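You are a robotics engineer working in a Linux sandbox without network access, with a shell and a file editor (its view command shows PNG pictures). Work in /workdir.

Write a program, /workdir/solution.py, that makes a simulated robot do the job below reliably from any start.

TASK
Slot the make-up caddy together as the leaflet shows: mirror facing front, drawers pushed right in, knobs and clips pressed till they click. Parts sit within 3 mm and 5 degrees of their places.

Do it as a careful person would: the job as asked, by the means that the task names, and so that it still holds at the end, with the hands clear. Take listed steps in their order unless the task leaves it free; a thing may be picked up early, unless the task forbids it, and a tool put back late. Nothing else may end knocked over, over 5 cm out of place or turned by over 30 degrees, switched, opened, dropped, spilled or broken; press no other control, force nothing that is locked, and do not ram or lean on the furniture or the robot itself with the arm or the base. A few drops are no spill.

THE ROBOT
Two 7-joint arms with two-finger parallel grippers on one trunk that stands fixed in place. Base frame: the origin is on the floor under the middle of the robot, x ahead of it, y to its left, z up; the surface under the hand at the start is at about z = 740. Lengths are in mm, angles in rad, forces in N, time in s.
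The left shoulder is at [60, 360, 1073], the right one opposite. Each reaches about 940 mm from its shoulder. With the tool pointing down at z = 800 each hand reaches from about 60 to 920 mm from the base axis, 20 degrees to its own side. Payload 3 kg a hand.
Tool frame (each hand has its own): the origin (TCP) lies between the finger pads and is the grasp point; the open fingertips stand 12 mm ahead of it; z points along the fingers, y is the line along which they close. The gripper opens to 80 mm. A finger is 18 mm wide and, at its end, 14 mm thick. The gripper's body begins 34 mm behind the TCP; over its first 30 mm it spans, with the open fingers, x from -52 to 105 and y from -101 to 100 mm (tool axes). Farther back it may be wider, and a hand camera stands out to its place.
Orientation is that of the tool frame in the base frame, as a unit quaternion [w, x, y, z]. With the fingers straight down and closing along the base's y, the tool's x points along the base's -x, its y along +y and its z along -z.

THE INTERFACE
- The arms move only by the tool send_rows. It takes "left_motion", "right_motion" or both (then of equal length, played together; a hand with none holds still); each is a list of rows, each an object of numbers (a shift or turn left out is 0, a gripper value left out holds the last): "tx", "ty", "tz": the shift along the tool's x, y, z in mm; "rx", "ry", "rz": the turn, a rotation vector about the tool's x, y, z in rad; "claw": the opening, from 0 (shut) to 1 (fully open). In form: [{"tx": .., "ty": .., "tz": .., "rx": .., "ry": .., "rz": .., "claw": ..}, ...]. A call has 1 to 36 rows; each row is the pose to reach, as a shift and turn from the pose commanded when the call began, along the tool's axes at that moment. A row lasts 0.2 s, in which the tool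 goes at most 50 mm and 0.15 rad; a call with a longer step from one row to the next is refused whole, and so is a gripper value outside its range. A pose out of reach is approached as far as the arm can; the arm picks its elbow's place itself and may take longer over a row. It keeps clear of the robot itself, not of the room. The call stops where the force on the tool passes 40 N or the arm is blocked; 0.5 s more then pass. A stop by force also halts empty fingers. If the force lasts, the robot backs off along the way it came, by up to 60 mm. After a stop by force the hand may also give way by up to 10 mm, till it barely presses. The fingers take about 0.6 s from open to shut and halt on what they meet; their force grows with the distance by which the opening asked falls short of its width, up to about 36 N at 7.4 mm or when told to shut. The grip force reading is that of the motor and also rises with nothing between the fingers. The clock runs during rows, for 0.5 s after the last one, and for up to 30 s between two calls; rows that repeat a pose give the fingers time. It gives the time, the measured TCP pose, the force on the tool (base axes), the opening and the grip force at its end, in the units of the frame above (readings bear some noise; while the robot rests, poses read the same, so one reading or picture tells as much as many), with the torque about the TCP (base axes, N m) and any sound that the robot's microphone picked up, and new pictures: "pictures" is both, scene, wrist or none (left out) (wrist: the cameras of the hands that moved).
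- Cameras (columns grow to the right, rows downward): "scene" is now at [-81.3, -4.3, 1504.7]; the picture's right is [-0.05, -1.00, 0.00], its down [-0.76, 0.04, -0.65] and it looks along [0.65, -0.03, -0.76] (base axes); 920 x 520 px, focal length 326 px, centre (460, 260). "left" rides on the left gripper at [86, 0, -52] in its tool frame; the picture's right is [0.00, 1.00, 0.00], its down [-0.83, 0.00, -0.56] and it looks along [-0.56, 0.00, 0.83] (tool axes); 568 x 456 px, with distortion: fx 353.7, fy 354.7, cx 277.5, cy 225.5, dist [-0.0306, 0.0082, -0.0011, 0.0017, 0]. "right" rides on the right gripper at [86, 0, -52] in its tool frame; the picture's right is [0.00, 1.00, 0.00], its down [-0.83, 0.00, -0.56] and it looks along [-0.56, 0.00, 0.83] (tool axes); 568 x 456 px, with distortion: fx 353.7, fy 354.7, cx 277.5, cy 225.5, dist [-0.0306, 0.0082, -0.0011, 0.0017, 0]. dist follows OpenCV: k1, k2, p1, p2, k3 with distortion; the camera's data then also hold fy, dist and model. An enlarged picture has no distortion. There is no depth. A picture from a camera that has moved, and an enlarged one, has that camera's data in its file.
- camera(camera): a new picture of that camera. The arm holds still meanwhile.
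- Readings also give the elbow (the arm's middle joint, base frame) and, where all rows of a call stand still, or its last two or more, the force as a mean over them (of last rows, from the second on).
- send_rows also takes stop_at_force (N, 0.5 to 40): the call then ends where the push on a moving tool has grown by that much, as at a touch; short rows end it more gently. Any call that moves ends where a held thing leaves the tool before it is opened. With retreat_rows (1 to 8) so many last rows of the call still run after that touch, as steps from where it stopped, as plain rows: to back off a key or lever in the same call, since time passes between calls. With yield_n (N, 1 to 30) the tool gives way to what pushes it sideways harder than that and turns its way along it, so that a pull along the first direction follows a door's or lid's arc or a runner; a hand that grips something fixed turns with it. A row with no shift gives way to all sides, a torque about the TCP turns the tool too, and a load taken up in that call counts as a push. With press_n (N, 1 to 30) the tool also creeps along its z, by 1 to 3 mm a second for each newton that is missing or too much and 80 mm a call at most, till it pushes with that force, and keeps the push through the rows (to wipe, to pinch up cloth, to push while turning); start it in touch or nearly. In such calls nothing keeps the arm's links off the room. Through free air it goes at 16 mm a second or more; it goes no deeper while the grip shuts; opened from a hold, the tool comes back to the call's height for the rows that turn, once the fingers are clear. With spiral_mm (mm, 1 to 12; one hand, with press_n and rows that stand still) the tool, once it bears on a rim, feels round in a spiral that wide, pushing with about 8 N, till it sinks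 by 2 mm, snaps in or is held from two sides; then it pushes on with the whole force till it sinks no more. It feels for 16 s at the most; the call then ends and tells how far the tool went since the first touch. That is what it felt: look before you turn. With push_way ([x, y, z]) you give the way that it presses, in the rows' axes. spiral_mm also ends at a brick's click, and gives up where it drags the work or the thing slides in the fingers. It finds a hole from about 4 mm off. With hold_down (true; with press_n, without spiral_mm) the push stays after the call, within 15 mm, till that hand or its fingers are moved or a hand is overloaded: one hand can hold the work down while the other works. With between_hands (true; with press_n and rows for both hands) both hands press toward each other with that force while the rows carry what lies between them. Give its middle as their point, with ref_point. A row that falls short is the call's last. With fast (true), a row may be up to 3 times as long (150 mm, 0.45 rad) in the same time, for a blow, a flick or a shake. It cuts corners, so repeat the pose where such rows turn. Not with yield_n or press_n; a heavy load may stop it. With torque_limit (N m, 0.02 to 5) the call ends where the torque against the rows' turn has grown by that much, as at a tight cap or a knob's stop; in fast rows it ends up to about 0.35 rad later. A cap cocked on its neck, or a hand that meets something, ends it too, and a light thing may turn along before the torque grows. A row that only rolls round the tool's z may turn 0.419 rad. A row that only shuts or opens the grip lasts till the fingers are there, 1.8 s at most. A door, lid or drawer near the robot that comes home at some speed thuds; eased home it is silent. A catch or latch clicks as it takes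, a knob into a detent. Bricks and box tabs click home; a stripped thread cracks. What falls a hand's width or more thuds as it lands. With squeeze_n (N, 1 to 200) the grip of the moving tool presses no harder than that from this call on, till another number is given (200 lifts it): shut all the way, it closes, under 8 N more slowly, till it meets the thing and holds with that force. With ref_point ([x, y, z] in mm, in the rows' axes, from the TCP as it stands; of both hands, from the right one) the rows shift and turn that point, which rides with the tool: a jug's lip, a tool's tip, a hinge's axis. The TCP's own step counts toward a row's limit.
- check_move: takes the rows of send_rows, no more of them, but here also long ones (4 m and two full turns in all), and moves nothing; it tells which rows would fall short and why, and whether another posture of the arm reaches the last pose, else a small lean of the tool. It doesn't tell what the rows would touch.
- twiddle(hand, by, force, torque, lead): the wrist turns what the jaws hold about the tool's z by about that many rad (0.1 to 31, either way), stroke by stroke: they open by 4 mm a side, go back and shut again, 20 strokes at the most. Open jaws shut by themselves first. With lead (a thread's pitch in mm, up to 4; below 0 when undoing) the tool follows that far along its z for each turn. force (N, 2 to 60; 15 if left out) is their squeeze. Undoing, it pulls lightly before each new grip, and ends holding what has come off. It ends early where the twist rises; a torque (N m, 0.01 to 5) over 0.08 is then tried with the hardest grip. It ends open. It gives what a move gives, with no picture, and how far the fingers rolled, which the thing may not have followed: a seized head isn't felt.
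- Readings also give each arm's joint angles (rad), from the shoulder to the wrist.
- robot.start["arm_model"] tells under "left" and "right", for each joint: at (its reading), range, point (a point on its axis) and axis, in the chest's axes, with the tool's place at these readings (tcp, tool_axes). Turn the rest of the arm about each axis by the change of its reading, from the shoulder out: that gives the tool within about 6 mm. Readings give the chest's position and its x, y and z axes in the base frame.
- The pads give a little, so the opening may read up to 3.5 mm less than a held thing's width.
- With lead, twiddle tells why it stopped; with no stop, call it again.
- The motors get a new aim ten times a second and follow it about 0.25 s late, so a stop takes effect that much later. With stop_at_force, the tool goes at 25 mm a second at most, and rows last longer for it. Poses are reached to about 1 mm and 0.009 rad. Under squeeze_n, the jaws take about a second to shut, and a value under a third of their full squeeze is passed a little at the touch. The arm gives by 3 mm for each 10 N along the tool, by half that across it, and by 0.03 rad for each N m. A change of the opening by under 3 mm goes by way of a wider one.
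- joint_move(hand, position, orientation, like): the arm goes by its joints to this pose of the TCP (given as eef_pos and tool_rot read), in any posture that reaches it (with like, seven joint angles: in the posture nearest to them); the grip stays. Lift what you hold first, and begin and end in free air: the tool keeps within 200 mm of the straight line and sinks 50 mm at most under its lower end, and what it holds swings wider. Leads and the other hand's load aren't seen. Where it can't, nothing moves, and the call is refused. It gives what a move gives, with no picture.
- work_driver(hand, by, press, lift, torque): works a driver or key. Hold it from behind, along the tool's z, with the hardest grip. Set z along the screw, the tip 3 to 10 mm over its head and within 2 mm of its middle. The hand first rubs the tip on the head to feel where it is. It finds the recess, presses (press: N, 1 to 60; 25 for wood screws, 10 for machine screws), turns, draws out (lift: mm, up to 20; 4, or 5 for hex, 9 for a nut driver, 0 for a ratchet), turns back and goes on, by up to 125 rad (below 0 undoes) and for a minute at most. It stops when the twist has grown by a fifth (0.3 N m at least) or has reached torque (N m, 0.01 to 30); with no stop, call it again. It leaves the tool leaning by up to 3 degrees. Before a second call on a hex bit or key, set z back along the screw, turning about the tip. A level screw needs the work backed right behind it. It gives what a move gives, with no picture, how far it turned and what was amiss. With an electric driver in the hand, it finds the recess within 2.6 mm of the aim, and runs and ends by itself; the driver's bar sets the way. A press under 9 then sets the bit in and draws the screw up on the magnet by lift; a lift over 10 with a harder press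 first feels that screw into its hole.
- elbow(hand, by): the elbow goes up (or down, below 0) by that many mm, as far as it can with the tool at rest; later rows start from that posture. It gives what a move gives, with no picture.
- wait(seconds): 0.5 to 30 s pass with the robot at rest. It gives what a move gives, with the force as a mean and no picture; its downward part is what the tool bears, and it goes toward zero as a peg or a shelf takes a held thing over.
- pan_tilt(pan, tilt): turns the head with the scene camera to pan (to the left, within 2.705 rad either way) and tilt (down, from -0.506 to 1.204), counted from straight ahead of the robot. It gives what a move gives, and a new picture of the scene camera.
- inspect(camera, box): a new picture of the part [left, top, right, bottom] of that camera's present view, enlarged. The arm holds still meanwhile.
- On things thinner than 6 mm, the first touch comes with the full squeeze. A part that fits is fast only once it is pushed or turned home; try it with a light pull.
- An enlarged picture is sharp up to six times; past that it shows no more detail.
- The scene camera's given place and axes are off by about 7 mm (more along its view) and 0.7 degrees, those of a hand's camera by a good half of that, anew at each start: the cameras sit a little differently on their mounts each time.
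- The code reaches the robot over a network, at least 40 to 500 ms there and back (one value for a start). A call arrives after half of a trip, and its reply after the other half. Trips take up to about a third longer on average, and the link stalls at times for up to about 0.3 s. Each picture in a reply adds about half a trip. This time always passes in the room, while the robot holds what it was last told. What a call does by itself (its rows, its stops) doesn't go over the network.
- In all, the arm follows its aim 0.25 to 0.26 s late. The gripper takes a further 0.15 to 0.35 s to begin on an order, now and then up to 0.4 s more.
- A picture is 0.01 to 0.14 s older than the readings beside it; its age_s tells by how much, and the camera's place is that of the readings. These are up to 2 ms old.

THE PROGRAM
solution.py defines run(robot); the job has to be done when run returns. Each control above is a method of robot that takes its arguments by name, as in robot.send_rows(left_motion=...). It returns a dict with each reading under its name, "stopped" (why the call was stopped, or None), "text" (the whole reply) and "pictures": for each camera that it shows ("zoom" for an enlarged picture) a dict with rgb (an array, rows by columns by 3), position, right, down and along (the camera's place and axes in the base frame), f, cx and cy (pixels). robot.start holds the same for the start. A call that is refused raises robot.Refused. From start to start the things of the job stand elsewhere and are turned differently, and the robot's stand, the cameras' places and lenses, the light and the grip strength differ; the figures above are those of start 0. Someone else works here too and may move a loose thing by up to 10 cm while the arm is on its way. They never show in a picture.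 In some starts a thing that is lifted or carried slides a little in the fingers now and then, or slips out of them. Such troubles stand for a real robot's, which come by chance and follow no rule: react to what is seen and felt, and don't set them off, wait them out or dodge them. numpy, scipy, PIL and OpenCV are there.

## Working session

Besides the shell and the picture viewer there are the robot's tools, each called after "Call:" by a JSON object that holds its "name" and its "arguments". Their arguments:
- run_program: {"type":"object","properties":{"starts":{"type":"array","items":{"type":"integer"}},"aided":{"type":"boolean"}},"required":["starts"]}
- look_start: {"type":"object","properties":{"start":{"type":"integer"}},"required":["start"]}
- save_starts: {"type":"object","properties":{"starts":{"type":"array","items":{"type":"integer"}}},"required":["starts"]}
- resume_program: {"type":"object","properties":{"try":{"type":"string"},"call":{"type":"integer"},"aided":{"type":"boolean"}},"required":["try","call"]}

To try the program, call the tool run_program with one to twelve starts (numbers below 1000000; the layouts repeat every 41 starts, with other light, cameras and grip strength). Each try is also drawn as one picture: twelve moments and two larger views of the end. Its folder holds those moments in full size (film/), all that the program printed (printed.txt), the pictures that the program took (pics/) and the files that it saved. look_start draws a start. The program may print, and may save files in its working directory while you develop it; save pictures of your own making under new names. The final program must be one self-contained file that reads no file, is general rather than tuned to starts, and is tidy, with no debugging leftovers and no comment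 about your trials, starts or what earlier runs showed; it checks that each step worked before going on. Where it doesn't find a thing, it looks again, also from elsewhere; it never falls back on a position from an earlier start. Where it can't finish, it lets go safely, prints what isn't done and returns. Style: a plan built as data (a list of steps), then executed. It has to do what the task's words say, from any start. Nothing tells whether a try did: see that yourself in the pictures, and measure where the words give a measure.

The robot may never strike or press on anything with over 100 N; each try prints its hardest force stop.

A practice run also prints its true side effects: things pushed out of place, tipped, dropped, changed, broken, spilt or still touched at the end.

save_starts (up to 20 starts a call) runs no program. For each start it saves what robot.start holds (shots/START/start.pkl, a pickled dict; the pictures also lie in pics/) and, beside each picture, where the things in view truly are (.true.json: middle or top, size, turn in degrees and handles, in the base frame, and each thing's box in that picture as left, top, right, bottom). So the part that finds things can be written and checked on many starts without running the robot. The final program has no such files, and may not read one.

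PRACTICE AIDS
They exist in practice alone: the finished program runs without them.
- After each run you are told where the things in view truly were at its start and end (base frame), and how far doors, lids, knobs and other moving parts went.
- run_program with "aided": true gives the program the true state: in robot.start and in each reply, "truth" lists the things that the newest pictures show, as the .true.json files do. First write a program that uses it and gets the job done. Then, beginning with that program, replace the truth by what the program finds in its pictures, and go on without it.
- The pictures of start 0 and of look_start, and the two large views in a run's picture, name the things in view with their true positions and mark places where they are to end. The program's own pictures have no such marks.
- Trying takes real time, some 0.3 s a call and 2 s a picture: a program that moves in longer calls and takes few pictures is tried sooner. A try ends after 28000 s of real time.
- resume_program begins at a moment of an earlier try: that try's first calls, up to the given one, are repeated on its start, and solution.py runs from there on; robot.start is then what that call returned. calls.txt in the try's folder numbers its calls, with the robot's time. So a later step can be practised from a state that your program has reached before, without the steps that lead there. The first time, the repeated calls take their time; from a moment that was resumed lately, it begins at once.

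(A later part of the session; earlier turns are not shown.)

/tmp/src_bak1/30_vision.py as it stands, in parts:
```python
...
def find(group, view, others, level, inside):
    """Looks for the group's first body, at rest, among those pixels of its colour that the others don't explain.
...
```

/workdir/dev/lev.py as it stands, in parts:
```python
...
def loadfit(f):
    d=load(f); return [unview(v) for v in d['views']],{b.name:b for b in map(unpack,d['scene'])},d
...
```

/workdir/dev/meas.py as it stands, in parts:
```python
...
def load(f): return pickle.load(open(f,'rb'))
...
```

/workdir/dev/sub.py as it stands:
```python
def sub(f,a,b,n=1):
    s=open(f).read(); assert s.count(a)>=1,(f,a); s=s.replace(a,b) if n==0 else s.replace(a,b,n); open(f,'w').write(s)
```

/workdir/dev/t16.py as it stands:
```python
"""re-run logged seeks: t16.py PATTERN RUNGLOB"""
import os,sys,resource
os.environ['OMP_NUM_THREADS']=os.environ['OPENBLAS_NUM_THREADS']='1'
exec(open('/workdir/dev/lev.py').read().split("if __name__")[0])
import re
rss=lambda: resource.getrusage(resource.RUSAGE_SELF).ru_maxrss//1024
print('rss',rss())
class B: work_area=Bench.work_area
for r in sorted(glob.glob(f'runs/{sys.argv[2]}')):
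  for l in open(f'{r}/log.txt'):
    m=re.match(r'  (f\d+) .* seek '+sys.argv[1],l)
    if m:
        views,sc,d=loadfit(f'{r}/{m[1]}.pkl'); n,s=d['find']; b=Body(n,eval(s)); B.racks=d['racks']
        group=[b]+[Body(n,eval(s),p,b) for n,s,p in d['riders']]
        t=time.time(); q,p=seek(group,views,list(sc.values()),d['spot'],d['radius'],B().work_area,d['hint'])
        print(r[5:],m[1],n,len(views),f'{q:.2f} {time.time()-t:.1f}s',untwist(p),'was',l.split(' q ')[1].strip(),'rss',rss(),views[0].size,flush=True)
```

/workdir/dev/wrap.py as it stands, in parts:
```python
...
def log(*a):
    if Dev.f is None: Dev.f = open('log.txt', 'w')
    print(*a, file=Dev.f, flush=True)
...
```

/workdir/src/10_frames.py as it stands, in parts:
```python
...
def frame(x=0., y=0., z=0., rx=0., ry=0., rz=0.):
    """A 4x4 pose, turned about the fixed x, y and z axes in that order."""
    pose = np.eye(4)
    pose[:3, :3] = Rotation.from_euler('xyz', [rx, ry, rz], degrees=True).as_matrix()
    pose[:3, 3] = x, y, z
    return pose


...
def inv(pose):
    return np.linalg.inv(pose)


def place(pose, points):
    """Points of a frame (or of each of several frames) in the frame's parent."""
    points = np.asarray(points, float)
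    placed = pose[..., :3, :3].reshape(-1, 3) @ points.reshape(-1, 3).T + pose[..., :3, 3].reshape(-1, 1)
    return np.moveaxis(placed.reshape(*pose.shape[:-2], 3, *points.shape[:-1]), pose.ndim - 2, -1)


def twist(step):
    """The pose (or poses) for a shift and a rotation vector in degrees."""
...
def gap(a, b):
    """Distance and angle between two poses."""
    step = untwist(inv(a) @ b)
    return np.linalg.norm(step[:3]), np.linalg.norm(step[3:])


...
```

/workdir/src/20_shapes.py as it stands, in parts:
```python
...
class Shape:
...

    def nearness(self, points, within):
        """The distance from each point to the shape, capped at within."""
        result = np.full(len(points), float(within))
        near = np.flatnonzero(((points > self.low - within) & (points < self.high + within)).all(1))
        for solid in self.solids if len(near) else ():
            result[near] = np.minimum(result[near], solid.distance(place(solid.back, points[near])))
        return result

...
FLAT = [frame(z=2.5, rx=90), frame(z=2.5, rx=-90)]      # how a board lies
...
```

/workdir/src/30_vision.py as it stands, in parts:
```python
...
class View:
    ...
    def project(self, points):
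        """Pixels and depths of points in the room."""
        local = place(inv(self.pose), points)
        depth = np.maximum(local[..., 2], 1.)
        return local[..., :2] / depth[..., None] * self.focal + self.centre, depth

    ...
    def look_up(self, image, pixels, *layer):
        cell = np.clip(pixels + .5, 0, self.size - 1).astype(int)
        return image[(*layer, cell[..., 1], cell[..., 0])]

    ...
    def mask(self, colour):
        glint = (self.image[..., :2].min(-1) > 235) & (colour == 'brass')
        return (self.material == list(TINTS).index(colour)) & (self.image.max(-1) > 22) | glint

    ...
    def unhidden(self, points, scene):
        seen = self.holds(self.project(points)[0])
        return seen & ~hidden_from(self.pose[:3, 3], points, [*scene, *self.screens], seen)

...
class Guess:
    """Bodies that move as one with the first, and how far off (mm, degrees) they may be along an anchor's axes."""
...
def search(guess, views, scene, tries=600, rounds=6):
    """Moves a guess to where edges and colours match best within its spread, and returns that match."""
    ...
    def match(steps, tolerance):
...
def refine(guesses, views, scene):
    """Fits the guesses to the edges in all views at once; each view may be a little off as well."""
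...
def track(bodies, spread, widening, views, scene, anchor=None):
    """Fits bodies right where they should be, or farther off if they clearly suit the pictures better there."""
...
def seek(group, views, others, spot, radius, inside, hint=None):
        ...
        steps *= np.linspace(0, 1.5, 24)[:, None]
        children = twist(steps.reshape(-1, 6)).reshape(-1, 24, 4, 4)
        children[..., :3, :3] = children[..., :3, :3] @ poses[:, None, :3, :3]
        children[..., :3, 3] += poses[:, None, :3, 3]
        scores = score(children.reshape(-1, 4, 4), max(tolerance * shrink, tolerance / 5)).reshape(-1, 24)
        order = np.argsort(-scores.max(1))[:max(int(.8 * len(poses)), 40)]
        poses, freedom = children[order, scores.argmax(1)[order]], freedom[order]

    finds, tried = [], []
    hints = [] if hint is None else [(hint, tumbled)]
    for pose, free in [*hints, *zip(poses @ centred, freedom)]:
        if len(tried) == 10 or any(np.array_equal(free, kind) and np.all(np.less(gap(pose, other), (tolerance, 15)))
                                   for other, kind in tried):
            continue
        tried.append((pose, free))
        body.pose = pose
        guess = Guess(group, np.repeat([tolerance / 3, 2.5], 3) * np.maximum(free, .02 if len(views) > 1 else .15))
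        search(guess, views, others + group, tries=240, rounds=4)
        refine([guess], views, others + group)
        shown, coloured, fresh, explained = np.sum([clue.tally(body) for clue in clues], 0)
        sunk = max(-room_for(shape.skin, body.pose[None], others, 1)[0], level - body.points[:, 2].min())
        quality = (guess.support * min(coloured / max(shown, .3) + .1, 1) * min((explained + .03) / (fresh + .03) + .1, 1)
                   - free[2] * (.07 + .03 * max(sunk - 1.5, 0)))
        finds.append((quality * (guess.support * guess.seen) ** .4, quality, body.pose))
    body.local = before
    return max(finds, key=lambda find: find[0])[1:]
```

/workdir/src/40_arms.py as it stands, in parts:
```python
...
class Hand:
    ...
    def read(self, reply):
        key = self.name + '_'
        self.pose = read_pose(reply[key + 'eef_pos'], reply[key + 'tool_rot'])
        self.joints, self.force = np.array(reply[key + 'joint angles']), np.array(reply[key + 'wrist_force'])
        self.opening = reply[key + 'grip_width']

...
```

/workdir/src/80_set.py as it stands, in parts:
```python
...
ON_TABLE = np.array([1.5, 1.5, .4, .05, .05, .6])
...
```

View /workdir/pics/strips.png

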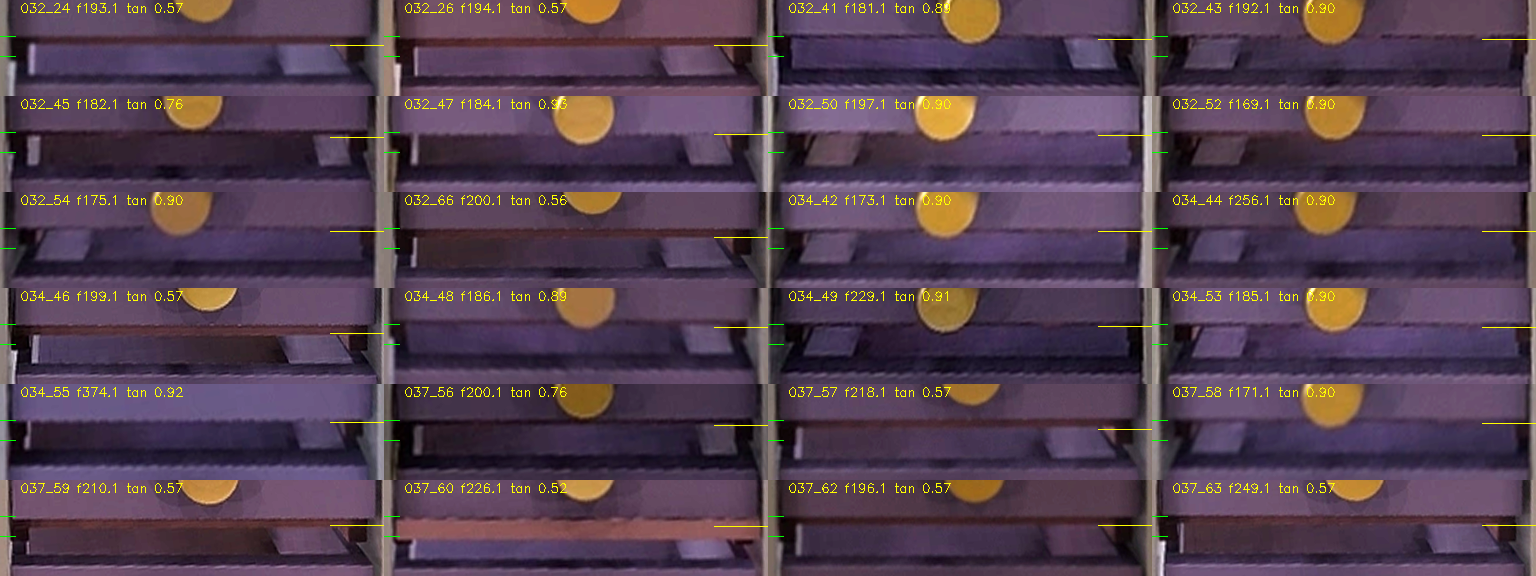

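```bash
cd /workdir; cp -r src src_bak_1330; sed -n 1,40p src/40_arms.py; cat dev/dry.py | head -120; cat dev/h_shove.py
```

```text
# ---------------------------------------------------------------------- arms and hands

ALONG_X = frame(rx=90, rz=90)       # lays an outline into the y-z plane; its z is then the tool's x
PALM_SOLIDS = [
    Prism([(-101, -40), (-101, -100), (101, -100), (101, -40), (93, -34), (-93, -34)], -21, 21, pose=ALONG_X),
    block(-25, 25, -101, 101, -100, -48), block(-31, 31, -60, 60, -108, -66), block(-52, -25, -17, 17, -80, -42),
    Prism([(25, -102), (40, -102), (85, -78), (85, -62), (25, -88)], -14, 14, pose=UPRIGHT),
    Prism(rounded(-46, 46, -46, 46, 40), -160, -108), block(-25, 25, 40, 88, -145, -108)]
CAMERA_BOX = block(76, 113, -22, 22, -84, -45)
FINGER_SOLIDS = [
    Prism([(-9, -6), (9, -6), (9, 9), (6, 12), (-6, 12), (-9, 9)], -14.5, 0, pose=UPRIGHT),
    Prism([(1, -3), (1, -34), (26, -34), (26, -28), (14.5, -3)], -10.5, 10.5, pose=ALONG_X)]
PALM = Shape(None, PALM_SOLIDS, step=0)
PALM_WITH_CAMERA = Shape(None, PALM_SOLIDS + [CAMERA_BOX], step=6)
FINGER = Shape(None, FINGER_SOLIDS, step=3)
FULL_OPENING = 80.
TIP = 13.       # just ahead of the fingertips


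def finger_poses(opening):
    return frame(y=opening / 2), frame(y=-opening / 2, rz=180)


class Arm:
    """The kinematics of one arm; all methods work on several postures at once."""
    STRETCHED, FOLDED = .467, 2.65      # the elbow's angle at full reach, and where the hand gets near the trunk

    def __init__(self, model, chest):
        self.at, (self.low, self.high) = np.array(model['at']), np.array(model['range']).T
        self.low[3] = self.STRETCHED - .05
        self.points, self.axes = place(chest, model['point']), unit(model['axis']) @ chest[:3, :3].T
        self.tool = chest @ aim(model['tcp'], model['tool_axes'][2], model['tool_axes'][1])
        self.barred = []        # postures that the robot has refused to take

    def forward(self, joints):
        """Tool poses, and each joint's point and axis."""
        pose = np.broadcast_to(np.eye(4), (len(joints), 4, 4))
        points, axes = [], []
"""kinematic dry run with perfect perception: python dev/dry.py starts..."""
import sys,os
os.environ['OMP_NUM_THREADS']=os.environ['OPENBLAS_NUM_THREADS']='1'
exec(open('/workdir/dev/lib.py').read())
import traceback,builtins
V='-v' in sys.argv
class Fake:
    class Refused(Exception): pass
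    def __init__(s,start):
        s.start=start; s.state={k:v for k,v in start.items() if k not in('pictures',)}; s.n=0; s.worst={}
    def put(s,h,pose,q):
        s.state[h+'_eef_pos']=pose[:3,3]; s.state[h+'_tool_rot']=np.roll(Rotation.from_matrix(pose[:3,:3]).as_quat(),1); s.state[h+'_joint angles']=q
    def reply(s): s.n+=1; return dict(s.state,stopped=None,text='click',heard='snap',clock=s.n)
    def joint_move(s,hand,position,orientation,like):
        s.put(hand,read_pose(position,orientation),like); return s.reply()
    def wait(s,seconds): return s.reply()
    def send_rows(s,**k):
        for h in('left','right'):
            rows=k.get(h+'_motion')
            if not rows: continue
            H=getattr(B,h); P=H.pose@twist([[r.get(a,0)*f for a,f in zip(('tx','ty','tz','rx','ry','rz'),[1]*3+[180/np.pi]*3)] for r in rows])
            (q,),(aw,)=H.arm.follow(np.array([[H.pose,*P]]),H.joints[None]); q,aw=q[1:],aw[1:]
            if np.isinf(aw).any() or abs(np.diff(np.r_[H.joints[None],q],axis=0)).max()>1.2: note(f'{h} rows infeasible at {P[-1][:3,3]} jump {abs(np.diff(np.r_[H.joints[None],q],axis=0)).max(0)}')
            if 'tx' in rows[0]:
                c=H.clearance(P,q,H.other.bodies(),20).min()
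                if c<10: note(f'{h} near other arm {c:.0f}')
                load,H.load=H.load,None
                for b in B.scene+B.surroundings:
                    if b is load or (s.label=='turn the base to the hands' and load): continue
                    c=H.clearance(P,q,[b],3).min()
                    if c<.5 and not(H.opening<1): note(f'{h} hand touches {b.name} {c:.1f}')
                H.load=load
            s.put(h,P[-1],q[-1])
            if 'claw' in rows[-1]:
                w=rows[-1]['claw']*80
                if w==0 and GR[0] and GR[0].width and sys._getframe(4).f_code.co_name=='close_on': w=GR[0].width-.5
                s.state[h+'_grip_width']=w
        return s.reply()
def note(m):
    if (R.label,m[:28]) not in NOTES: NOTES.add((R.label,m[:28])); builtins.print('   !',R.label,':',m)
GR=[None]; _bg=best_grasp
def best_grasp(bench,hand,part,*a):
    t=time.time(); m,g=_bg(bench,hand,part,*a); GR[0]=g
    if V or (g and m<-6 and sys._getframe(1).f_code.co_name=='grip'): builtins.print(f'     {hand.name} {part.name} {m:.1f} {time.time()-t:.1f}s',g and f'{g.pose[:3,3]} z {g.pose[:3,2]} x {g.pose[:3,0]} turn {g.turn} lean {g.lean}')
    if (not g or m<-6.5) and W and (sys._getframe(1).f_code.co_name=='grip' or sys._getframe(3).f_code.co_name=='make_room' or sys._getframe(1).f_code.co_name=='reach_for'): why(bench,hand,part,*a)
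    return m,g
W='-w' in sys.argv
def why(bench,hand,part,grasps,later,along=()):
    out=[]
    for g in grasps:
        poses=np.array([backed(g.seat(part)@g.pose,d) for d in(70,25,0)]+[p@g.pose for p in later]+[backed(later[-1]@g.pose,30)])
        q,aw=[np.concatenate(r,1)[0] for r in zip(*map(hand.arm.follow,[poses[None,:3],poses[None,3:]]))]; bad=[]
        for b in bench.obstacles(hand,[part]):
            c=hand.clearance(poses,q,[b],5,g.opening)
            if c.min()<2.5: bad.append((round(c.min(),1),b.name,int(c.argmin())))
        out.append((np.isinf(aw).any()*100-min([b[0] for b in bad]+[3]),f'        {g.pose[:3,3]} z {g.pose[:3,2]} x {g.pose[:3,0]} t{g.turn} l{g.lean} aw {aw.max():.1f}@{aw.argmax()} '+' '.join(f'{n}@{k}:{c:.1f}' for c,n,k in sorted(bad)[:4])))
    builtins.print('      why',part.name); [builtins.print(o[1]) for o in sorted(out)[:6]]
_fw=Bench.free_way
def fw(self,hand,goal,posture):
    r=_fw(self,hand,goal,posture); obstacles=self.obstacles(hand)+hand.other.bodies()
    if r is None and '-n' in sys.argv:
        q=np.linspace(hand.joints,posture,20); P=hand.arm.forward(q)[0]
        builtins.print('      no way',hand.name,hand.pose[:3,3],'->',goal[:3,3],goal[:3,2],hand.joints,posture,[(b.name,hand.clearance(P,q,[b],30).round().tolist()) for b in obstacles if hand.clearance(P,q,[b],30).min()<24])
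    return r
Bench.free_way=fw
def fake_locate(self,bodies,spot,radius=0,closely=True):
    for b in bodies:
        if b.shape is KNOB and b.pose[2,2]>-.9: z=b.pose[:3,2]; b.pose=frame(*b.pose[:2,3],740,rz=np.degrees(np.arctan2(z[1],z[0])))@frame(z=6.5,ry=88)
Bench.locate=fake_locate
Bench.examine=lambda self,b,pose: fake_locate(self,[b],0)
_sa=set_aside
def set_aside(bench,thing,site,*job):
    a=thing.middle; t=time.time(); r=_sa(bench,thing,site,*job); builtins.print('     aside',R.label,':',thing.name,a,'->',thing.middle,r,f'{time.time()-t:.0f}s'); return r
def fit(gs,views,scene):
    for g in gs: g.support=1.
    return 1.
refine=fit
track=way_round=lambda *a: 1.
def _pic(s,p):
    v=Body('view',None,s.pose@s.camera.mount); v.edges_of=lambda *a: (np.zeros((99,3)),None); return v
Hand.picture=_pic
if not V: print=lambda *a: None
def fake_survey(bench,n):
    dice=np.random.default_rng(n)
    t=json.load(open(f'/workdir/shots/{n%30}/pics/000_scene.true.json')); t=t['things'] if isinstance(t,dict) else t
    get=lambda name:[x for x in t if x['name']==name]
    for h in(bench.left,bench.right): h.line(raised(h.pose,max(1070-h.pose[2,3],1))); bench.park(h)
    for name,shape,_,parts in RACKS:
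        bench.things[name]=Body(name,shape); bench.things.update({p:Body(p,f,pose,bench[name]) for p,f,pose in parts})
    set_racks(bench,frame(*get('long back board')[0]['centre'][:2],740))
    bench.things.update({name:Body(name,shape) for name,shape in {**LARGE_THINGS,**SMALL_THINGS}.items()})
    at=lambda x,z,d=0: frame(*x['centre'][:2],z,rz=x['yaw']+d)
    bench['base'].pose=at(get('caddy base')[0],752,0)
    if n>=30: bench['base'].pose=bench['base'].pose@frame(rz=180)
    for nm,x in zip(('lower drawer','upper drawer'),get('small drawer')): bench[nm].pose=at(x,740)
    bench['cup'].pose=at(get('brush cup')[0],740); bench['shelf'].pose=at(get('drawer shelf')[0],756); bench['window board'].pose=at(get('window board')[0],756)
    bench['upper knob'].pose=bench.racks@frame(-45.5,-25,22); bench['lower knob'].pose=bench.racks@frame(-45.5,25,22)
    todo=[('left clip',frame()),('right clip',frame())]+[[],[('lower knob',frame(z=6.5,ry=88))],[('lower knob',frame(z=16,rx=180))]][n%3]
    for nm,rest in todo:
        bench[nm].local=None
        while 1:
            p=bench.racks@frame(dice.uniform(-200,-75),dice.uniform(-160,150),rz=dice.uniform(0,360))@rest
            if room_for(bench[nm].shape.skin,p[None],bench.scene,20)[0]>GAP: break
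        bench[nm].pose=p
GAP=12
for st in PLAN:
    if st[1] is mount: st[2].force=.01
_mis=misplacement; FIRST=set()
def misplacement(bench,part,views):
    if (part.name,R) not in FIRST and '-p' in sys.argv and [st for st in PLAN if st[0]==part.name][0][2].pushes and 'drawer' not in part.name: FIRST.add((part.name,R)); part.local=raised(bench.jobs[part.name].home,3)
    return _mis(bench,part,views)
_po=post_observer
def post_observer(bench,hand,points,poses):
    _po(bench,hand,points,poses)
    if '-o' in sys.argv:
        e=(hand.other.pose@hand.other.camera.mount)[:3,3]-points.mean(0); sl=np.degrees(np.arcsin(unit(e)[2]))
        if sl>55: builtins.print('     steep observer',R.label,len(poses),e.round())
def begin(n):
    global R,B,NOTES
    R=Fake(load(f'/workdir/shots/{n%30}/start.pkl')); R.label='survey'; NOTES=set(); B=Bench(R,JOBS); fake_survey(B,n)
def hook(bench):
    if getattr(Dev, 'hooked', 0): return
    Dev.hooked = 1
    for name in ('lower knob', 'upper knob', 'left clip'):
        t = bench[name]
        if t.middle[2] < 756:
            a = t.middle; z = t.pose[2, 2]; r = drag(bench, t); say('drag', name, a.round(), round(z, 1), '->', t.middle.round(), round(t.pose[2, 2], 1), r)
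    part = bench['right side wall']; job = bench.jobs[part.name]
    take(bench, bench.left, part, job.grasps, [part.pose]); lay_down(bench, bench.left); say('laid', untwist(part.pose))
    gs = roomy(corner_grasps(), part.pose, bench.obstacles(bench.left, [part])); say(len(gs), 'corner grasps')
    take(bench, bench.left, part, gs, [part.pose]); say('holding', bench.left.opening)
    say('hand over', hand_over(bench, job), part.parent.opening)
```

```bash
cd /workdir; sed -n '/^def merit/,$p' src/77_room.py
```

```text
def merit(bench, job, part=None):
    """How well the job's part, or a twin of it, can be taken and set in as things stand, and by which hand."""
    part, path = part or bench[job.part], job.path(bench['base'].pose)
    if hemmed_in(bench, job, part, 6):
        return -np.inf, ''
    return max((best_grasp(bench, getattr(bench, hand), part, job.grasps, path)[0], hand) for hand in job.hands)


def finished(bench, site):
    """The bench as it will be with the boards and drawers in the caddy at the site."""
    future = bench.imagined({'base': site})
    future.things.update({name: Body(name, bench[name].shape, job.home, future['base'])
                          for name, job in bench.jobs.items() if bench[name].shape not in FITTINGS})
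    return future


def free_spots(bench, hand, thing, site):
    """Places on the table that suit the hand and have room all round, the best first."""
    others = [body for body in {*bench.scene, *finished(bench, site).scene} if body.name != thing.name]
    others += [Body('lane', lane, site) for lane in (FRONT_LANE, REAR_LANE)[:1 + (thing.shape is CUP)]]
    spots = twist([(x, hand.side * y, bench.racks[2, 3], 0, 0, 0) for x in range(390, 740, 20) for y in range(40, 400, 20)])
    spots = spots[bench.work_area(spots[:, :3, 3] + [-60, hand.side * (60 if hand.side > 0 else 130), 0])]
    room = np.minimum(room_for(np.array([[0, 0, 8.]]), spots, others, 200) - thing.shape.size / 2 + 75,
                      room_for(np.array([[0, 0, 80.]]), spots, others, 200))
    wish = (450, hand.side * (300 if hand.name in bench.jobs[thing.name].hands else 100))
    cost = np.linalg.norm(spots[:, :2, 3] - wish, axis=1) + 8 * np.maximum(115 - room, 0)
    for _ in range(4):
        spot = spots[cost.argmin()]
        yield spot
        cost[np.linalg.norm(spots[:, :3, 3] - spot[:3, 3], axis=1) < 60] = np.inf


def moves(bench, thing, site):
    """Ways to put a loose thing elsewhere: hand, grasps, its pose as it is let go and as it then lies."""
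    hands = sorted(bench.hands, key=lambda hand: hand.name not in bench.jobs[thing.name].hands)
    for (grasps, *poses), hand in itertools.product(ways_to_move(bench, thing), hands):
        taking = best_grasp(bench, hand, thing, grasps, [thing.pose])[0]
        if np.isfinite(taking):
            for spot, turn in itertools.product(free_spots(bench, hand, thing, site), TURNS):
                goal, lying = (spot @ frame(rz=turn) @ pose for pose in poses)
                if best_grasp(bench, hand, thing, grasps, [raised(goal, 40), goal])[0] > min(taking - 1, -4):
                    yield hand, grasps, goal, lying


def set_aside(bench, thing, site, job=None):
    """Puts a loose thing where it is good to take, and out of the way of the caddy and of that job.
    Tells whether there was a way to."""
    future, best = finished(bench, site), None
    for hand, grasps, goal, lying in moves(bench, thing, site):
        if job and job.part != thing.name and np.isinf(merit(bench.imagined({thing.name: lying}), job)[0]):
            continue
        if merit(future.imagined({thing.name: lying}), bench.jobs[thing.name])[0] > AWKWARD:
            best = hand, grasps, goal
            break
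        if not best and np.any(np.greater(gap(goal, thing.pose), 70)):
            best = hand, grasps, goal
        if best and upset(thing.shape, lying):
            break
    if best:
        hand, grasps, goal = best
        take(bench, hand, thing, grasps, [raised(goal, 40), goal])
        put_down(bench, hand, goal)
    return bool(best)


def put_down(bench, hand, goal):
    """Puts the load on the table, and looks how it has come to lie."""
    thing, tool = hand.load, goal @ inv(hand.load.local)
    bench.travel(hand, raised(tool, 40))
    hand.line(raised(tool, 15))
    hand.line(tool, pace=2, stop_at_force=4)
    let_go(hand, None)
    bench.examine(thing, thing.pose)
    if not thing.known:
        bench.locate([thing], goal[:3, 3], 120)


def lay_down(bench, hand):
    """Puts the load on a free spot: in a pose of rest if the grip allows, or else as near to one as it can."""
    part = hand.load
    spots = [spot @ frame(rz=turn) for spot in free_spots(bench, hand, part, bench['base'].pose) for turn in TURNS]
    for attitude in [*part.shape.rests, *(frame(rx=roll) @ DOWN @ part.local for roll in (45, -45, 0))]:
        goals = np.array(spots) @ part.shape.standing(attitude)
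        tools = goals @ inv(part.local)
        joints, awkward = hand.arm.solve(tools)
        awkward[hand.clearance(raised(tools, 1.5), joints, bench.obstacles(hand), 3, hand.grasp.opening) < 1.2] = np.inf
        for k in np.argsort(awkward)[:min(np.isfinite(awkward).sum(), 4)]:
            try:
                bench.travel(hand, raised(tools[k], 40))
            except NoWay:
                continue
            return put_down(bench, hand, goals[k])
    raise Trouble(f'there is no place to lay the {part.name} down')


def clear_site(bench, turned):
    """Sets aside what lies on the caddy's site, or could not be taken from beside the finished caddy."""
    site = bench['base'].pose if turned else choose_site(bench, movable=MOVABLE)
    for thing in loose_things(bench):
        near = room_for(BASE_RIM, site[None], [thing], 80)[0] < (75 if thing.shape is CUP else 20)
        near |= turned and REAR_LANE.nearness(place(inv(site), thing.points), 20).min() < 20
        small = thing.shape in (KNOB, CLIP) and thing.middle[2] < bench.racks[2, 3] + 20
        if near or small and merit(finished(bench, site), bench.jobs[thing.name])[0] < AWKWARD:
            set_aside(bench, thing, site)


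def make_room(bench, job):
    """Sees to it that the job's part can be taken as the job wants, and returns the hand for that, or None.
    Of loose parts that are alike, the one that is best to take gets the job's name."""
    part = bench[job.part]
    for attempt in range(4):
        loose = sorted(loose_things(bench), key=lambda body: np.linalg.norm(body.middle - part.middle))
        twins = [body for body in loose if body.shape is part.shape] if part in loose else [part]
        (rating, hand), best = max(((merit(bench, job, twin), twin) for twin in twins), key=lambda rated: rated[0])
        if np.isfinite(rating):
            part.local, best.local = best.local, part.local
            if rating > AWKWARD or attempt or part not in loose or not set_aside(bench, part, bench['base'].pose):
                return getattr(bench, hand)
            continue
        in_the_way = (body for body in loose if body is part or np.isfinite(merit(bench.imagined({body.name: None}), job)[0]))
        if not any(set_aside(bench, body, bench['base'].pose, job) for body in in_the_way):
            break
    return None


def open_way(bench, part):
    """Shifts on a free way by which a lying part gets into the open, the best first. Chance has a small say,
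    so that a shift which has not helped is not made over and over."""
    others = [body for body in bench.obstacles(bench.left, [part]) if body.name != 'table']
    points, level = part.points - part.middle, bench.racks[2, 3]
    rated, dice = [], np.random.default_rng(int(1000 * part.middle[0]))
    for turn in range(0, 360, 15):
        shifts = np.arange(0, 165, 5)[:, None] * frame(rz=turn)[:3, 0]
        poses = twist(np.c_[part.middle + shifts, 0 * shifts])
        room = room_for(points + [0, 0, 2], poses, others, 3)
        blocked = (room < min(room[0], 1) - .7) | ~bench.work_area(poses[:, :3, 3] - [part.shape.size / 2 + 30, 0, 0])
        poses[:, 2, 3] = level
        space = (room_for(thinned(points, 60) * [1, 1, 0] + [0, 0, 8], poses, others, 45)
                 + room_for(np.array([[0, 0, 70.]]), poses, others, 130) / 3)
        score = (space - np.linalg.norm(shifts, axis=1) / 8)[:np.argmax([*blocked[1:], True]) + 1]
        if score.argmax() > 3:
            then = bench.imagined({part.name: shifted(part.pose, shifts[score.argmax()])})
            rating = score.max() + 30 * bool(handles(then, then[part.name])) + dice.uniform(0, 12)
            rated.append((rating, turn, shifts[score.argmax()]))
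    return [shift for *_, shift in sorted(rated, reverse=True)]


def from_above(bench, part, _):
    """How the fingertips can bear on the top of a lying part."""
    points, middle = part.points, part.middle
    screens = [body for body in bench.scene if body.parent not in bench.hands]
    tops = points[~hidden_from(middle + [0, 0, 5000], points + [0, 0, .5], screens)]
    tops = tops[np.argsort(np.linalg.norm((tops - middle)[:, :2], axis=1) - 2 * tops[:, 2])][:60:10]
    touching = [touch for yaw in range(0, 180, 30) for touch in touches(tops, (0, 20, -20, 40, -40), yaw)]
    return roomy(touching, np.eye(4), bench.obstacles(bench.left, [part]))


def from_behind(bench, part, shift):
    """How the fingertips can come down just behind a lying part, to shove it that way."""
    turn = np.degrees(np.arctan2(shift[1], shift[0]))
    way = frame(*part.middle[:2], part.points[:, 2].min(), rz=turn)
    rear = place(inv(way), part.points)[:, 0].min()
    touching = [replace(touch, cost=touch.cost + abs(aside) / 2)
                for (yaw, half), aside in itertools.product(((0, 9), (90, 14.5)), (0, 4, -4, 8, -8))
                for touch in touches([place(way, (rear - half - 4, aside, 9))], (0, 20, -20, 35, -35, 47, -47), turn + yaw)]
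    return roomy(touching, np.eye(4), bench.obstacles(bench.left))


def drag(bench, part):
    """Drags or shoves a part into the open with the fingertips. Tells whether there was a way to."""
    down, middle = np.array([0, 0, -1.]), part.middle
    means = (from_behind, from_above) if part.shape.size < SMALL else (from_above, from_behind)
    for how, shift in itertools.product(means, open_way(bench, part)):
        touching = [replace(touch, pose=inv(part.pose) @ touch.pose) for touch in cheapest(how(bench, part, shift), 80)]
        later = [part.pose, *between(part.pose, shifted(part.pose, shift), 15)]
        (_, touch), hand = max(((best_grasp(bench, hand, part, touching, later), hand) for hand in bench.hands if not hand.load),
                               key=lambda rated: rated[0][0])
        if touch:
            start = part.pose @ reach_for(bench, hand, part, [touch], down, later[-1])
            hand.line(shifted(start, 12 * down), pace=1, stop_at_force=3)
            if how is from_above:
                hand.line(shifted(hand.pose, shift), pace=5, press_n=4, push_way=(down @ hand.pose[:3, :3]).tolist())
            else:
                hand.line(raised(hand.pose, 2.5), shifted(raised(hand.pose, 2.5), shift), pace=4, stop_at_force=6)
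            draw_back(hand, down)
            bench.locate([part], middle + shift, 120)
            return True
    return False


def free_up(bench, part):
    """Makes room for the fingers round a part: takes a loose thing away from it, or drags it into the open."""
    near = [body for body in loose_things(bench) if body is not part
            and np.linalg.norm(body.middle - part.middle) < part.shape.size / 2 + 130]
    blocking = [body for body in near if body.shape is CUP or handles(bench.imagined({body.name: None}), part)]
    site = bench['base'].pose
    if not (any(set_aside(bench, body, site) for body in blocking) or drag(bench, part)
            or any(set_aside(bench, body, site) for body in near)):
        raise Lasting(f'the {part.name} lies where the fingers do not get at it')


def fetch(bench, job):
    """Gets the job's part into a hand that holds it as the job wants, and returns that hand."""
    part = bench[job.part]
    for _ in range(10):
        hand = part.parent
        if hand not in bench.hands:
            hand = make_room(bench, job)
            if hand:
                take(bench, hand, part, job.grasps, job.path(bench['base'].pose))
            elif not pick_up(bench, job):
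                free_up(bench, part)
        elif hemmed_in(bench, job, part, 1):
            lay_down(bench, hand)
        elif hand.name in job.hands and any(hand.grasp.pose is grasp.pose for grasp in job.grasps):
            return hand
        elif not hand_over(bench, job):
            lay_down(bench, hand)
            break
    raise Trouble(f'the {part.name} is not held as it has to be')
```

```bash
cd /workdir; cat > dev/t50.py <<'E'
"""colour just under the upper drawer"""
exec(open('/workdir/dev/lev.py').read().split("if __name__")[0])
import re
for r in sorted(glob.glob(f'runs/{sys.argv[1]}')):
  on=False; out=[]
  try: L=open(f'{r}/log.txt').readlines()
  except: continue
  for l in L:
    if l.startswith('== step'): step=l.split(' calls')[0]; on=any(w in step for w in ('mirror','cup','look it'))
    m=re.match(r'  (f\d+) .* track base',l)
    if m and on:
        d=load(f'{r}/{m[1]}.pkl'); B=[p for n,s,p in d['scene'] if n=='base'][0]
        for k,v in enumerate(d['views']):
            e=place(inv(B),v['pose'][:3,3])-[0,-55.5,46.5]
            if e[1]<0 and .7<e[2]/-e[1]<1.6:
                views,sc,d2=loadfit(f'{r}/{m[1]}.pkl'); scene=list(sc.values()); v=views[k]
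                grp=[sc[b[0]] for b in d['guesses'][0][0]]
                track(grp,ON_TABLE,(6,6,1,1,1,6),[v],scene); B2=sc['base'].pose
                pts=place(B2,[(x,-53.5,45) for x in range(-36,37,2)]); pts=pts[v.unhidden(pts,scene)]
                if len(pts)<10: continue
                px=v.project(pts)[0]; t=v.look_up(v.tint,px); rb=t[:,0]-t[:,1]
                out.append(f'{e[2]/-e[1]:.1f}:{v.look_up(v.mask("pink"),px).mean():.2f}/{np.percentile(rb,25):.2f}')
  if out: print(r[5:],*out,flush=True)
E
python dev/t50.py '03[2-7]*'
```

```text
032_start24 1.2:0.03/-0.20 1.2:0.03/-0.23 1.1:0.03/-0.24 0.9:0.08/-0.17 0.9:0.08/-0.20 1.1:0.03/-0.25 1.1:0.06/-0.22 1.1:0.00/-0.24
032_start26 1.2:0.00/-0.13 1.2:0.03/-0.12 1.1:0.03/-0.16 0.9:0.11/-0.12 0.9:0.11/-0.15 1.1:0.06/-0.12
032_start41 1.2:0.00/-0.24 1.2:0.03/-0.24 1.2:0.03/-0.25 1.2:0.00/-0.25 1.0:0.06/-0.18 1.0:0.03/-0.19 0.9:0.03/-0.21 0.9:0.05/-0.17 0.9:0.11/-0.18 1.0:0.05/-0.19 1.1:0.00/-0.22
032_start43 1.2:0.07/-0.16 1.2:0.03/-0.17 0.9:0.08/-0.18 0.9:0.08/-0.15 0.9:0.03/-0.16 1.0:0.05/-0.20 1.1:0.06/-0.18
032_start45 1.0:0.08/-0.11 1.0:0.08/-0.11 0.9:0.22/-0.08 0.8:0.38/0.05 0.8:0.30/0.03 0.9:0.08/-0.11 1.1:0.06/-0.15
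032_start47 1.2:0.07/-0.17 1.2:0.17/-0.18 1.1:0.26/-0.17 0.9:0.14/-0.09 0.9:0.14/-0.11 0.9:0.22/-0.16 0.9:0.16/-0.12 1.1:0.16/-0.18
032_start50 1.0:0.33/-0.09 1.0:0.42/-0.13 0.9:0.46/-0.11 0.9:0.19/-0.08 0.9:0.27/-0.09 1.0:0.24/-0.15 1.1:0.19/-0.13 1.5:0.36/-0.04
032_start52 1.0:0.36/-0.09 1.0:0.42/-0.14 0.9:0.49/-0.12 0.9:0.35/-0.08 0.9:0.27/-0.07 1.0:0.27/-0.15 1.1:0.25/-0.12
032_start54 1.2:0.07/-0.20 1.2:0.03/-0.23 0.9:0.08/-0.21 0.9:0.14/-0.18 0.9:0.11/-0.21 0.9:0.08/-0.23 1.1:0.06/-0.20
032_start66 1.2:0.03/-0.21 1.2:0.03/-0.20 1.1:0.03/-0.20 0.8:0.00/-0.12 0.8:0.00/-0.10 1.1:0.06/-0.18
034_start42 1.2:0.03/-0.16 1.2:0.00/-0.16 0.9:0.08/-0.14 0.9:0.08/-0.13 0.9:0.03/-0.16 1.0:0.05/-0.16 1.1:0.00/-0.17
034_start44 1.2:0.03/-0.23 1.2:0.03/-0.23 0.9:0.08/-0.21 0.9:0.05/-0.14 0.9:0.03/-0.15 0.9:0.00/-0.17 0.9:0.03/-0.19 1.4:0.00/-0.12 1.4:0.03/-0.11 1.4:0.03/-0.13 1.3:0.07/-0.03 1.1:0.03/-0.11 1.3:0.07/-0.02 1.3:0.10/-0.03 1.3:0.07/-0.02
034_start46 1.2:0.07/-0.13 1.2:0.03/-0.16 0.9:0.11/-0.11 0.9:0.11/-0.06 0.9:0.14/-0.09 1.1:0.06/-0.09
034_start48 1.0:0.11/-0.11 1.0:0.05/-0.16 0.9:0.08/-0.15 0.9:0.08/-0.13 0.9:0.11/-0.12 1.0:0.08/-0.16 1.1:0.03/-0.20
034_start49 1.0:0.03/-0.22 1.0:0.08/-0.23 1.0:0.08/-0.23 0.9:0.08/-0.22 0.9:0.08/-0.22 0.9:0.03/-0.19 0.9:0.08/-0.22 0.9:0.03/-0.25 1.1:0.03/-0.25
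034_start53 1.0:0.09/-0.19 1.0:0.09/-0.19 0.9:0.08/-0.20 0.9:0.11/-0.16 0.9:0.08/-0.18 0.9:0.08/-0.16 0.9:0.05/-0.23 1.1:0.03/-0.21
034_start55 1.2:0.00/-0.24 1.2:0.00/-0.26 1.1:0.00/-0.24 0.9:0.00/-0.20 0.9:0.03/-0.22 1.1:0.00/-0.24 1.3:0.00/-0.13
037_start56 1.2:0.07/-0.23 1.2:0.03/-0.22 0.9:0.14/-0.19 0.8:0.11/-0.15 0.8:0.16/-0.15 0.9:0.08/-0.16 1.1:0.06/-0.19
037_start57 1.2:0.00/-0.20 1.2:0.00/-0.22 0.9:0.08/-0.17 0.9:0.08/-0.17 0.9:0.08/-0.18 1.1:0.00/-0.21
037_start58 1.2:0.00/-0.19 1.2:0.00/-0.18 0.9:0.08/-0.17 0.9:0.03/-0.13 0.9:0.05/-0.15 0.9:0.05/-0.18 1.1:0.03/-0.20 1.5:0.04/-0.15
037_start59 1.2:0.03/-0.10 1.2:0.03/-0.10 1.1:0.03/-0.09 0.9:0.11/-0.07 0.9:0.19/-0.06 1.1:0.00/-0.11
037_start60 0.9:1.00/0.36 0.9:0.87/0.28 0.9:0.91/0.30 1.1:1.00/0.26
037_start62 1.1:0.06/-0.15 1.1:0.03/-0.17 0.9:0.08/-0.16 0.9:0.11/-0.13 0.9:0.05/-0.16 1.1:0.06/-0.15
037_start63 0.9:0.11/-0.14 0.8:0.00/-0.08 0.8:0.00/-0.11
```

```bash
cd /workdir; for r in runs/03[2-7]*; do echo -n "$(basename $r): "; grep -h "grasp.* right back board" $r/log.txt | head -1 | sed 's/  */ /g' | cut -c1-150; done; python - <<'E'
exec(open('/workdir/dev/sub.py').read())
import os; os.chdir('/workdir')
sub('src/20_shapes.py','''    def nearness(self, points, within):
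        """The distance from each point to the shape''','''    def lookalikes(self):
        """The quarter and half turns about its middle after which the shape fills much the same box."""
        sides, turns = self.high - self.low, twist(np.pad(Rotation.create_group('O').as_rotvec(degrees=True), ((0, 0), (3, 0))))
        return [frame(*self.middle) @ turn @ frame(*-self.middle) for turn in turns
                if np.trace(turn) < 3 and abs(abs(turn[:3, :3]) @ sides - sides).max() < self.size / 9]

    def nearness(self, points, within):
        """The distance from each point to the shape''')
sub('src/30_vision.py','''    finds, tried = [], []
    hints = [] if hint is None else [(hint, tumbled)]
    for pose, free in [*hints, *zip(poses @ centred, freedom)]:
        if len(tried) == 10 or any(np.array_equal(free, kind) and np.all(np.less(gap(pose, other), (tolerance, 15)))
                                   for other, kind in tried):
            continue
        tried.append((pose, free))
        body.pose = pose
        guess = Guess(group, np.repeat([tolerance / 3, 2.5], 3) * np.maximum(free, .02 if len(views) > 1 else .15))
        search(guess, views, others + group, tries=240, rounds=4)
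        refine([guess], views, others + group)
''','''    def tested(pose, free, trust=1.):
        body.pose = pose
        guess = Guess(group, np.repeat([tolerance / 3, 2.5], 3) * np.maximum(free, .02 if len(views) > 1 else .15))
        scene = [thing for thing in others + group if thing.shape.colour]
        search(guess, views, scene, tries=240, rounds=4)
        refine([guess], views, scene)
''')
sub('src/30_vision.py','''        finds.append((quality * (guess.support * guess.seen) ** .4, quality, body.pose))
    body.local = before
    return max(finds, key=lambda find: find[0])[1:]
''','''        return trust * quality * (guess.support * guess.seen) ** .4, free, quality, body.pose

    likely = [] if hint is None else [(hint, tumbled)]
    for pose, free in zip(poses @ centred, freedom):
        if not any(np.array_equal(free, kind) and np.all(np.less(gap(pose, other), (tolerance, 15))) for other, kind in likely):
            likely.append((pose, free))
    finds = [tested(pose, free) for pose, free in likely[:10]]
    _, free, quality, pose = max(finds, key=lambda find: find[0])
    if len(views) > 1 and shape.rests is FLAT and .25 < quality < .85:
        finds += [tested(pose @ turn, free, .95) for turn in shape.lookalikes()]
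    body.local = before
    return max(finds, key=lambda find: find[0])[2:]
''')
E
grep -h "seek" runs/03*/log.txt | grep "views [23]" | grep "wall\|divider\|front\|back board\|mirror\|shelf\|window" | wc -l;  timeout 560 python dev/t16.py '.*(wall|divider|front|back board|mirror) views [23] r \d+ q 0.[2-9]' '03[0-7]*' | sed 's/  */ /g; s/ rss.*//' | cut -c1-190
```

```text
032_start24:  grasp 1.9s -2.2 right back board [12. 0. 82.] z [-0. 0. -1.] x [ 1. -0. -0.] turn 0 lean 3
032_start26:  grasp 1.5s -2.5 right back board [12. 0. 82.] z [-0. 0. -1.] x [ 1. -0. -0.] turn 0 lean 3
032_start41:  grasp 3.2s -2.9 right back board [-12. 0. 82.] z [ 0. 0. -1.] x [-1. 0. -0.] turn 180 lean 3
032_start43:  grasp 2.7s -2.9 right back board [-12. 0. 82.] z [ 0. 0. -1.] x [-1. 0. -0.] turn 180 lean 3
032_start45:  grasp 4.5s -2.9 right back board [-12. 0. 82.] z [ 0. 0. -1.] x [-1. 0. -0.] turn 180 lean 3
032_start47:  grasp 3.1s -2.9 right back board [-12. 0. 82.] z [ 0. 0. -1.] x [-1. 0. -0.] turn 180 lean 3
032_start50:  grasp 1.5s -2.5 right back board [12. 0. 82.] z [-0. 0. -1.] x [ 1. -0. -0.] turn 0 lean 3
032_start52:  grasp 3.1s -2.8 right back board [12. 0. 82.] z [-0. 0. -1.] x [ 1. -0. -0.] turn 0 lean 3
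032_start54:  grasp 1.2s -2.1 right back board [12. 0. 82.] z [-0. 0. -1.] x [ 1. -0. -0.] turn 0 lean 3
032_start66:  grasp 1.6s -2.2 right back board [12. 0. 82.] z [-0. 0. -1.] x [ 1. -0. -0.] turn 0 lean 3
033_start45:  grasp 2.4s -2.9 right back board [-12. 0. 82.] z [ 0. 0. -1.] x [-1. 0. -0.] turn 180 lean 3
034_start42:  grasp 1.0s -7.7 right back board [70. 0. 82.] z [-0.26 0. -0.97] x [-0.97 0. 0.26] turn 0 lean 3
034_start44:  grasp 2.3s -2.4 right back board [12. 0. 82.] z [-0. 0. -1.] x [ 1. -0. -0.] turn 0 lean 3
034_start46:  grasp 2.5s -2.9 right back board [-12. 0. 82.] z [ 0. 0. -1.] x [-1. 0. -0.] turn 180 lean 3
034_start48:  grasp 1.2s -7.7 right back board [70. 0. 82.] z [-0.26 0. -0.97] x [-0.97 0. 0.26] turn 0 lean 3
034_start49:  grasp 1.9s -2.9 right back board [-12. 0. 82.] z [ 0. 0. -1.] x [-1. 0. -0.] turn 180 lean 3
034_start51: 034_start53:  grasp 1.7s -2.6 right back board [12. 0. 82.] z [-0. 0. -1.] x [ 1. -0. -0.] turn 0 lean 3
034_start55:  grasp 3.6s -2.7 right back board [12. 0. 82.] z [-0. 0. -1.] x [ 1. -0. -0.] turn 0 lean 3
035_start55: 036_start42: 036_start43: 036_start45: 036_start46: 037_start56:  grasp 1.7s -2.7 right back board [12. 0. 82.] z [-0. 0. -1.] x [ 1. -0. -0.] turn 0 lean 3
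037_start57:  grasp 1.7s -2.5 right back board [12. 0. 82.] z [-0. 0. -1.] x [ 1. -0. -0.] turn 0 lean 3
037_start58:  grasp 1.0s -1.9 right back board [12. 0. 82.] z [-0. 0. -1.] x [ 1. -0. -0.] turn 0 lean 3
037_start59:  grasp 0.6s -1.5 right back board [12. 0. 82.] z [-0. 0. -1.] x [ 1. -0. -0.] turn 0 lean 3
037_start60:  grasp 2.4s -2.9 right back board [12. 0. 82.] z [-0. 0. -1.] x [ 1. -0. -0.] turn 0 lean 3
037_start61:  grasp 1.3s -3.3 right back board [-12. 0. 82.] z [ 0. 0. -1.] x [-1. 0. -0.] turn 180 lean 3
037_start62:  grasp 1.1s -7.7 right back board [70. 0. 82.] z [-0.26 0. -0.97] x [-0.97 0. 0.26] turn 0 lean 3
037_start63:  grasp 1.0s -1.7 right back board [12. 0. 82.] z [-0. 0. -1.] x [ 1. -0. -0.] turn 0 lean 3
115
rss 139
032_start66 f069 left side wall 3 0.54 2.7s [576.05 137.88 753.44 4.52 0.07 -0.02] was 0.55 [576.07 137.88 753.43 4.51 0.07 -0.03]
032_start66 f070 left side wall 3 0.56 3.1s [576.61 138.2 754.1 4.62 -0.07 0.12] was 0.57 [576.6 138.19 754.11 4.61 -0.07 0.11]
033_start45 f005 back board 3 0.94 2.3s [ 345.34 -334.96 741.65 72.16 64.63 64.68] was 0.94 [ 345.34 -334.97 741.66 72.16 64.63 64.68]
033_start45 f011 back board 3 0.94 2.4s [327.3 103.07 741.61 59.68 -82.45 -82.39] was 0.94 [327.3 103.07 741.61 59.69 -82.45 -82.39]
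033_start45 f018 back board 3 0.96 2.5s [ 386.78 -280.85 741.68 13.18 -120.73 -120.68] was 0.96 [ 386.78 -280.85 741.68 -89.64 -9.79 9.77]
034_start42 f083 right pocket front 3 0.88 2.2s [739.24 125.62 764.11 62.99 -78.45 -78.27] was 0.88 [739.24 125.63 764.12 62.99 -78.44 -78.28]
034_start44 f073 left side wall 3 0.86 2.9s [ 625.57 146.84 766.22 -103.79 -12.31 15.89] was 0.87 [ 625.57 146.84 766.24 -103.79 -12.31 15.89]
034_start44 f103 left pocket front 3 0.57 3.2s [700.31 138.83 753. 0.11 0.23 89.66] was 0.57 [700.3 138.77 752.88 0.12 0.24 89.67]
034_start44 f104 left pocket front 3 0.62 3.3s [700.77 139.06 753.02 0.02 0.14 89.8 ] was 0.62 [700.77 139.07 753.03 0.03 0.13 89.8 ]
034_start48 f101 right divider 3 0.85 2.9s [582.4 -64.02 780.64 0.29 -9.28 -1.35] was 0.87 [582.41 -64.03 780.62 0.28 -9.29 -1.34]
034_start48 f102 right divider 3 0.83 3.8s [582.1 -63.99 780.69 0.41 -9.27 -1.53] was 0.85 [582.11 -63.99 780.7 0.4 -9.27 -1.52]
034_start48 f172 mirror 3 0.81 2.8s [690.86 12.68 742.17 82.5 -42.64 -42.74] was 0.81 [690.86 12.67 742.18 82.5 -42.65 -42.74]
034_start48 f179 mirror 3 0.77 2.6s [726.82 2.72 742.22 82.48 -42.68 -42.73] was 0.77 [726.81 2.72 742.22 82.49 -42.68 -42.73]
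034_start49 f062 right side wall 3 0.87 2.7s [600.18 -29.61 770.12 -24.47 24.55 87.27] was 0.86 [600.19 -29.64 770.13 -24.48 24.56 87.26]
034_start49 f063 right side wall 3 0.86 3.1s [600.28 -29.55 770.02 -24.42 24.48 87.13] was 0.86 [600.29 -29.53 770.03 -24.43 24.5 87.13]
034_start51 f067 right side wall 3 0.83 2.6s [614. -5.47 755.42 -90.27 -38.56 43.72] was 0.84 [614.01 -5.48 755.43 -90.28 -38.56 43.72]
034_start51 f069 right side wall 3 0.92 2.1s [679.26 -3.91 743.38 -82.85 -41.66 41.66] was 0.92 [679.25 -3.91 743.38 -82.85 -41.65 41.65]
034_start51 f071 right side wall 3 0.90 2.2s [688.4 -18.79 743.39 -82.86 -41.67 41.69] was 0.90 [688.4 -18.8 743.39 -82.86 -41.67 41.69]
034_start53 f065 right side wall 3 0.43 3.4s [592.72 195.76 841.43 179.56 2.71 9.74] was 0.25 [599.96 198.27 758.93 0.39 -5.1 -0.66]
034_start53 f066 right side wall 3 0.58 3.2s [602.27 196.46 757.16 0.09 -6.82 0.63] was 0.58 [602.24 196.46 757.21 0.09 -6.8 0.63]
036_start42 f040 right side wall 3 0.92 2.3s [443.16 397.07 743.14 88.76 17.46 17.47] was 0.92 [443.16 397.07 743.14 88.76 17.46 17.47]
036_start42 f043 right side wall 3 0.89 2.2s [ 612.84 -258.96 743.17 63.13 78.11 78.08] was 0.89 [ 612.84 -258.95 743.17 63.12 78.11 78.07]
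036_start43 f042 right side wall 3 0.94 2.2s [411.52 165.62 742.38 88.52 -19.1 -19.09] was 0.94 [411.52 165.62 742.38 88.52 -19.1 -19.09]
036_start43 f046 right side wall 3 0.91 2.2s [406.04 172.98 742.39 88.73 -17.75 -17.75] was 0.92 [406.03 172.97 742.39 88.73 -17.75 -17.75]
036_start45 f038 right side wall 3 0.94 2.2s [672.91 304.22 742.46 88.24 -21.04 -21.09] was 0.94 [672.92 304.24 742.45 88.24 -21.04 -21.09]
036_start46 f039 right side wall 3 0.92 2.1s [385.23 336.77 743.35 88.92 16.21 16.17] was 0.92 [385.24 336.77 743.35 88.92 16.21 16.17]
036_start46 f042 right side wall 3 0.84 2.6s [ 628.48 -191.47 753.73 92.47 44.26 43.43] was 0.84 [ 628.48 -191.47 753.74 92.48 44.25 43.43]
037_start56 f109 left divider 3 0.89 2.8s [ 384.48 -67.51 789.21 -28.07 0.25 -177.64] was 0.89 [ 384.49 -67.53 789.21 -28.04 0.23 -177.64]
037_start56 f110 left divider 3 0.89 2.7s [ 384.04 -67.06 788.25 -27.71 0.98 -177.46] was 0.90 [ 384.04 -67.06 788.26 -27.7 0.98 -177.46]
037_start57 f052 left post wall 3 0.85 2.6s [422.66 -62.74 754.22 -69.86 -68.49 68.45] was 0.85 [422.64 -62.73 754.22 -69.85 -68.49 68.44]
037_start57 f107 right divider 3 0.89 2.5s [ 625.97 41.66 745.05 7.36 -101.66 -144.26] was 0.89 [ 625.98 41.65 745.06 7.37 -101.66 -144.26]
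037_start60 f196 mirror 3 0.79 3.5s [ 485.29 -62.24 864.42 -0.1 -1.01 -177.98] was 0.87 [486.51 -62.06 864.58 -0.6 0.05 2.07]
037_start60 f197 mirror 3 0.77 3.5s [486.4 -61.84 864.68 -0.06 0.01 2.03] was 0.79 [486.4 -61.83 864.67 -0.04 0.03 2.03]
037_start61 f111 left divider 3 0.97 3.4s [862.84 327.73 742.49 89.66 -9.3 -9.37] was 0.62 [884.5 294.49 742.55 63.3 -77.9 -77.94]
```

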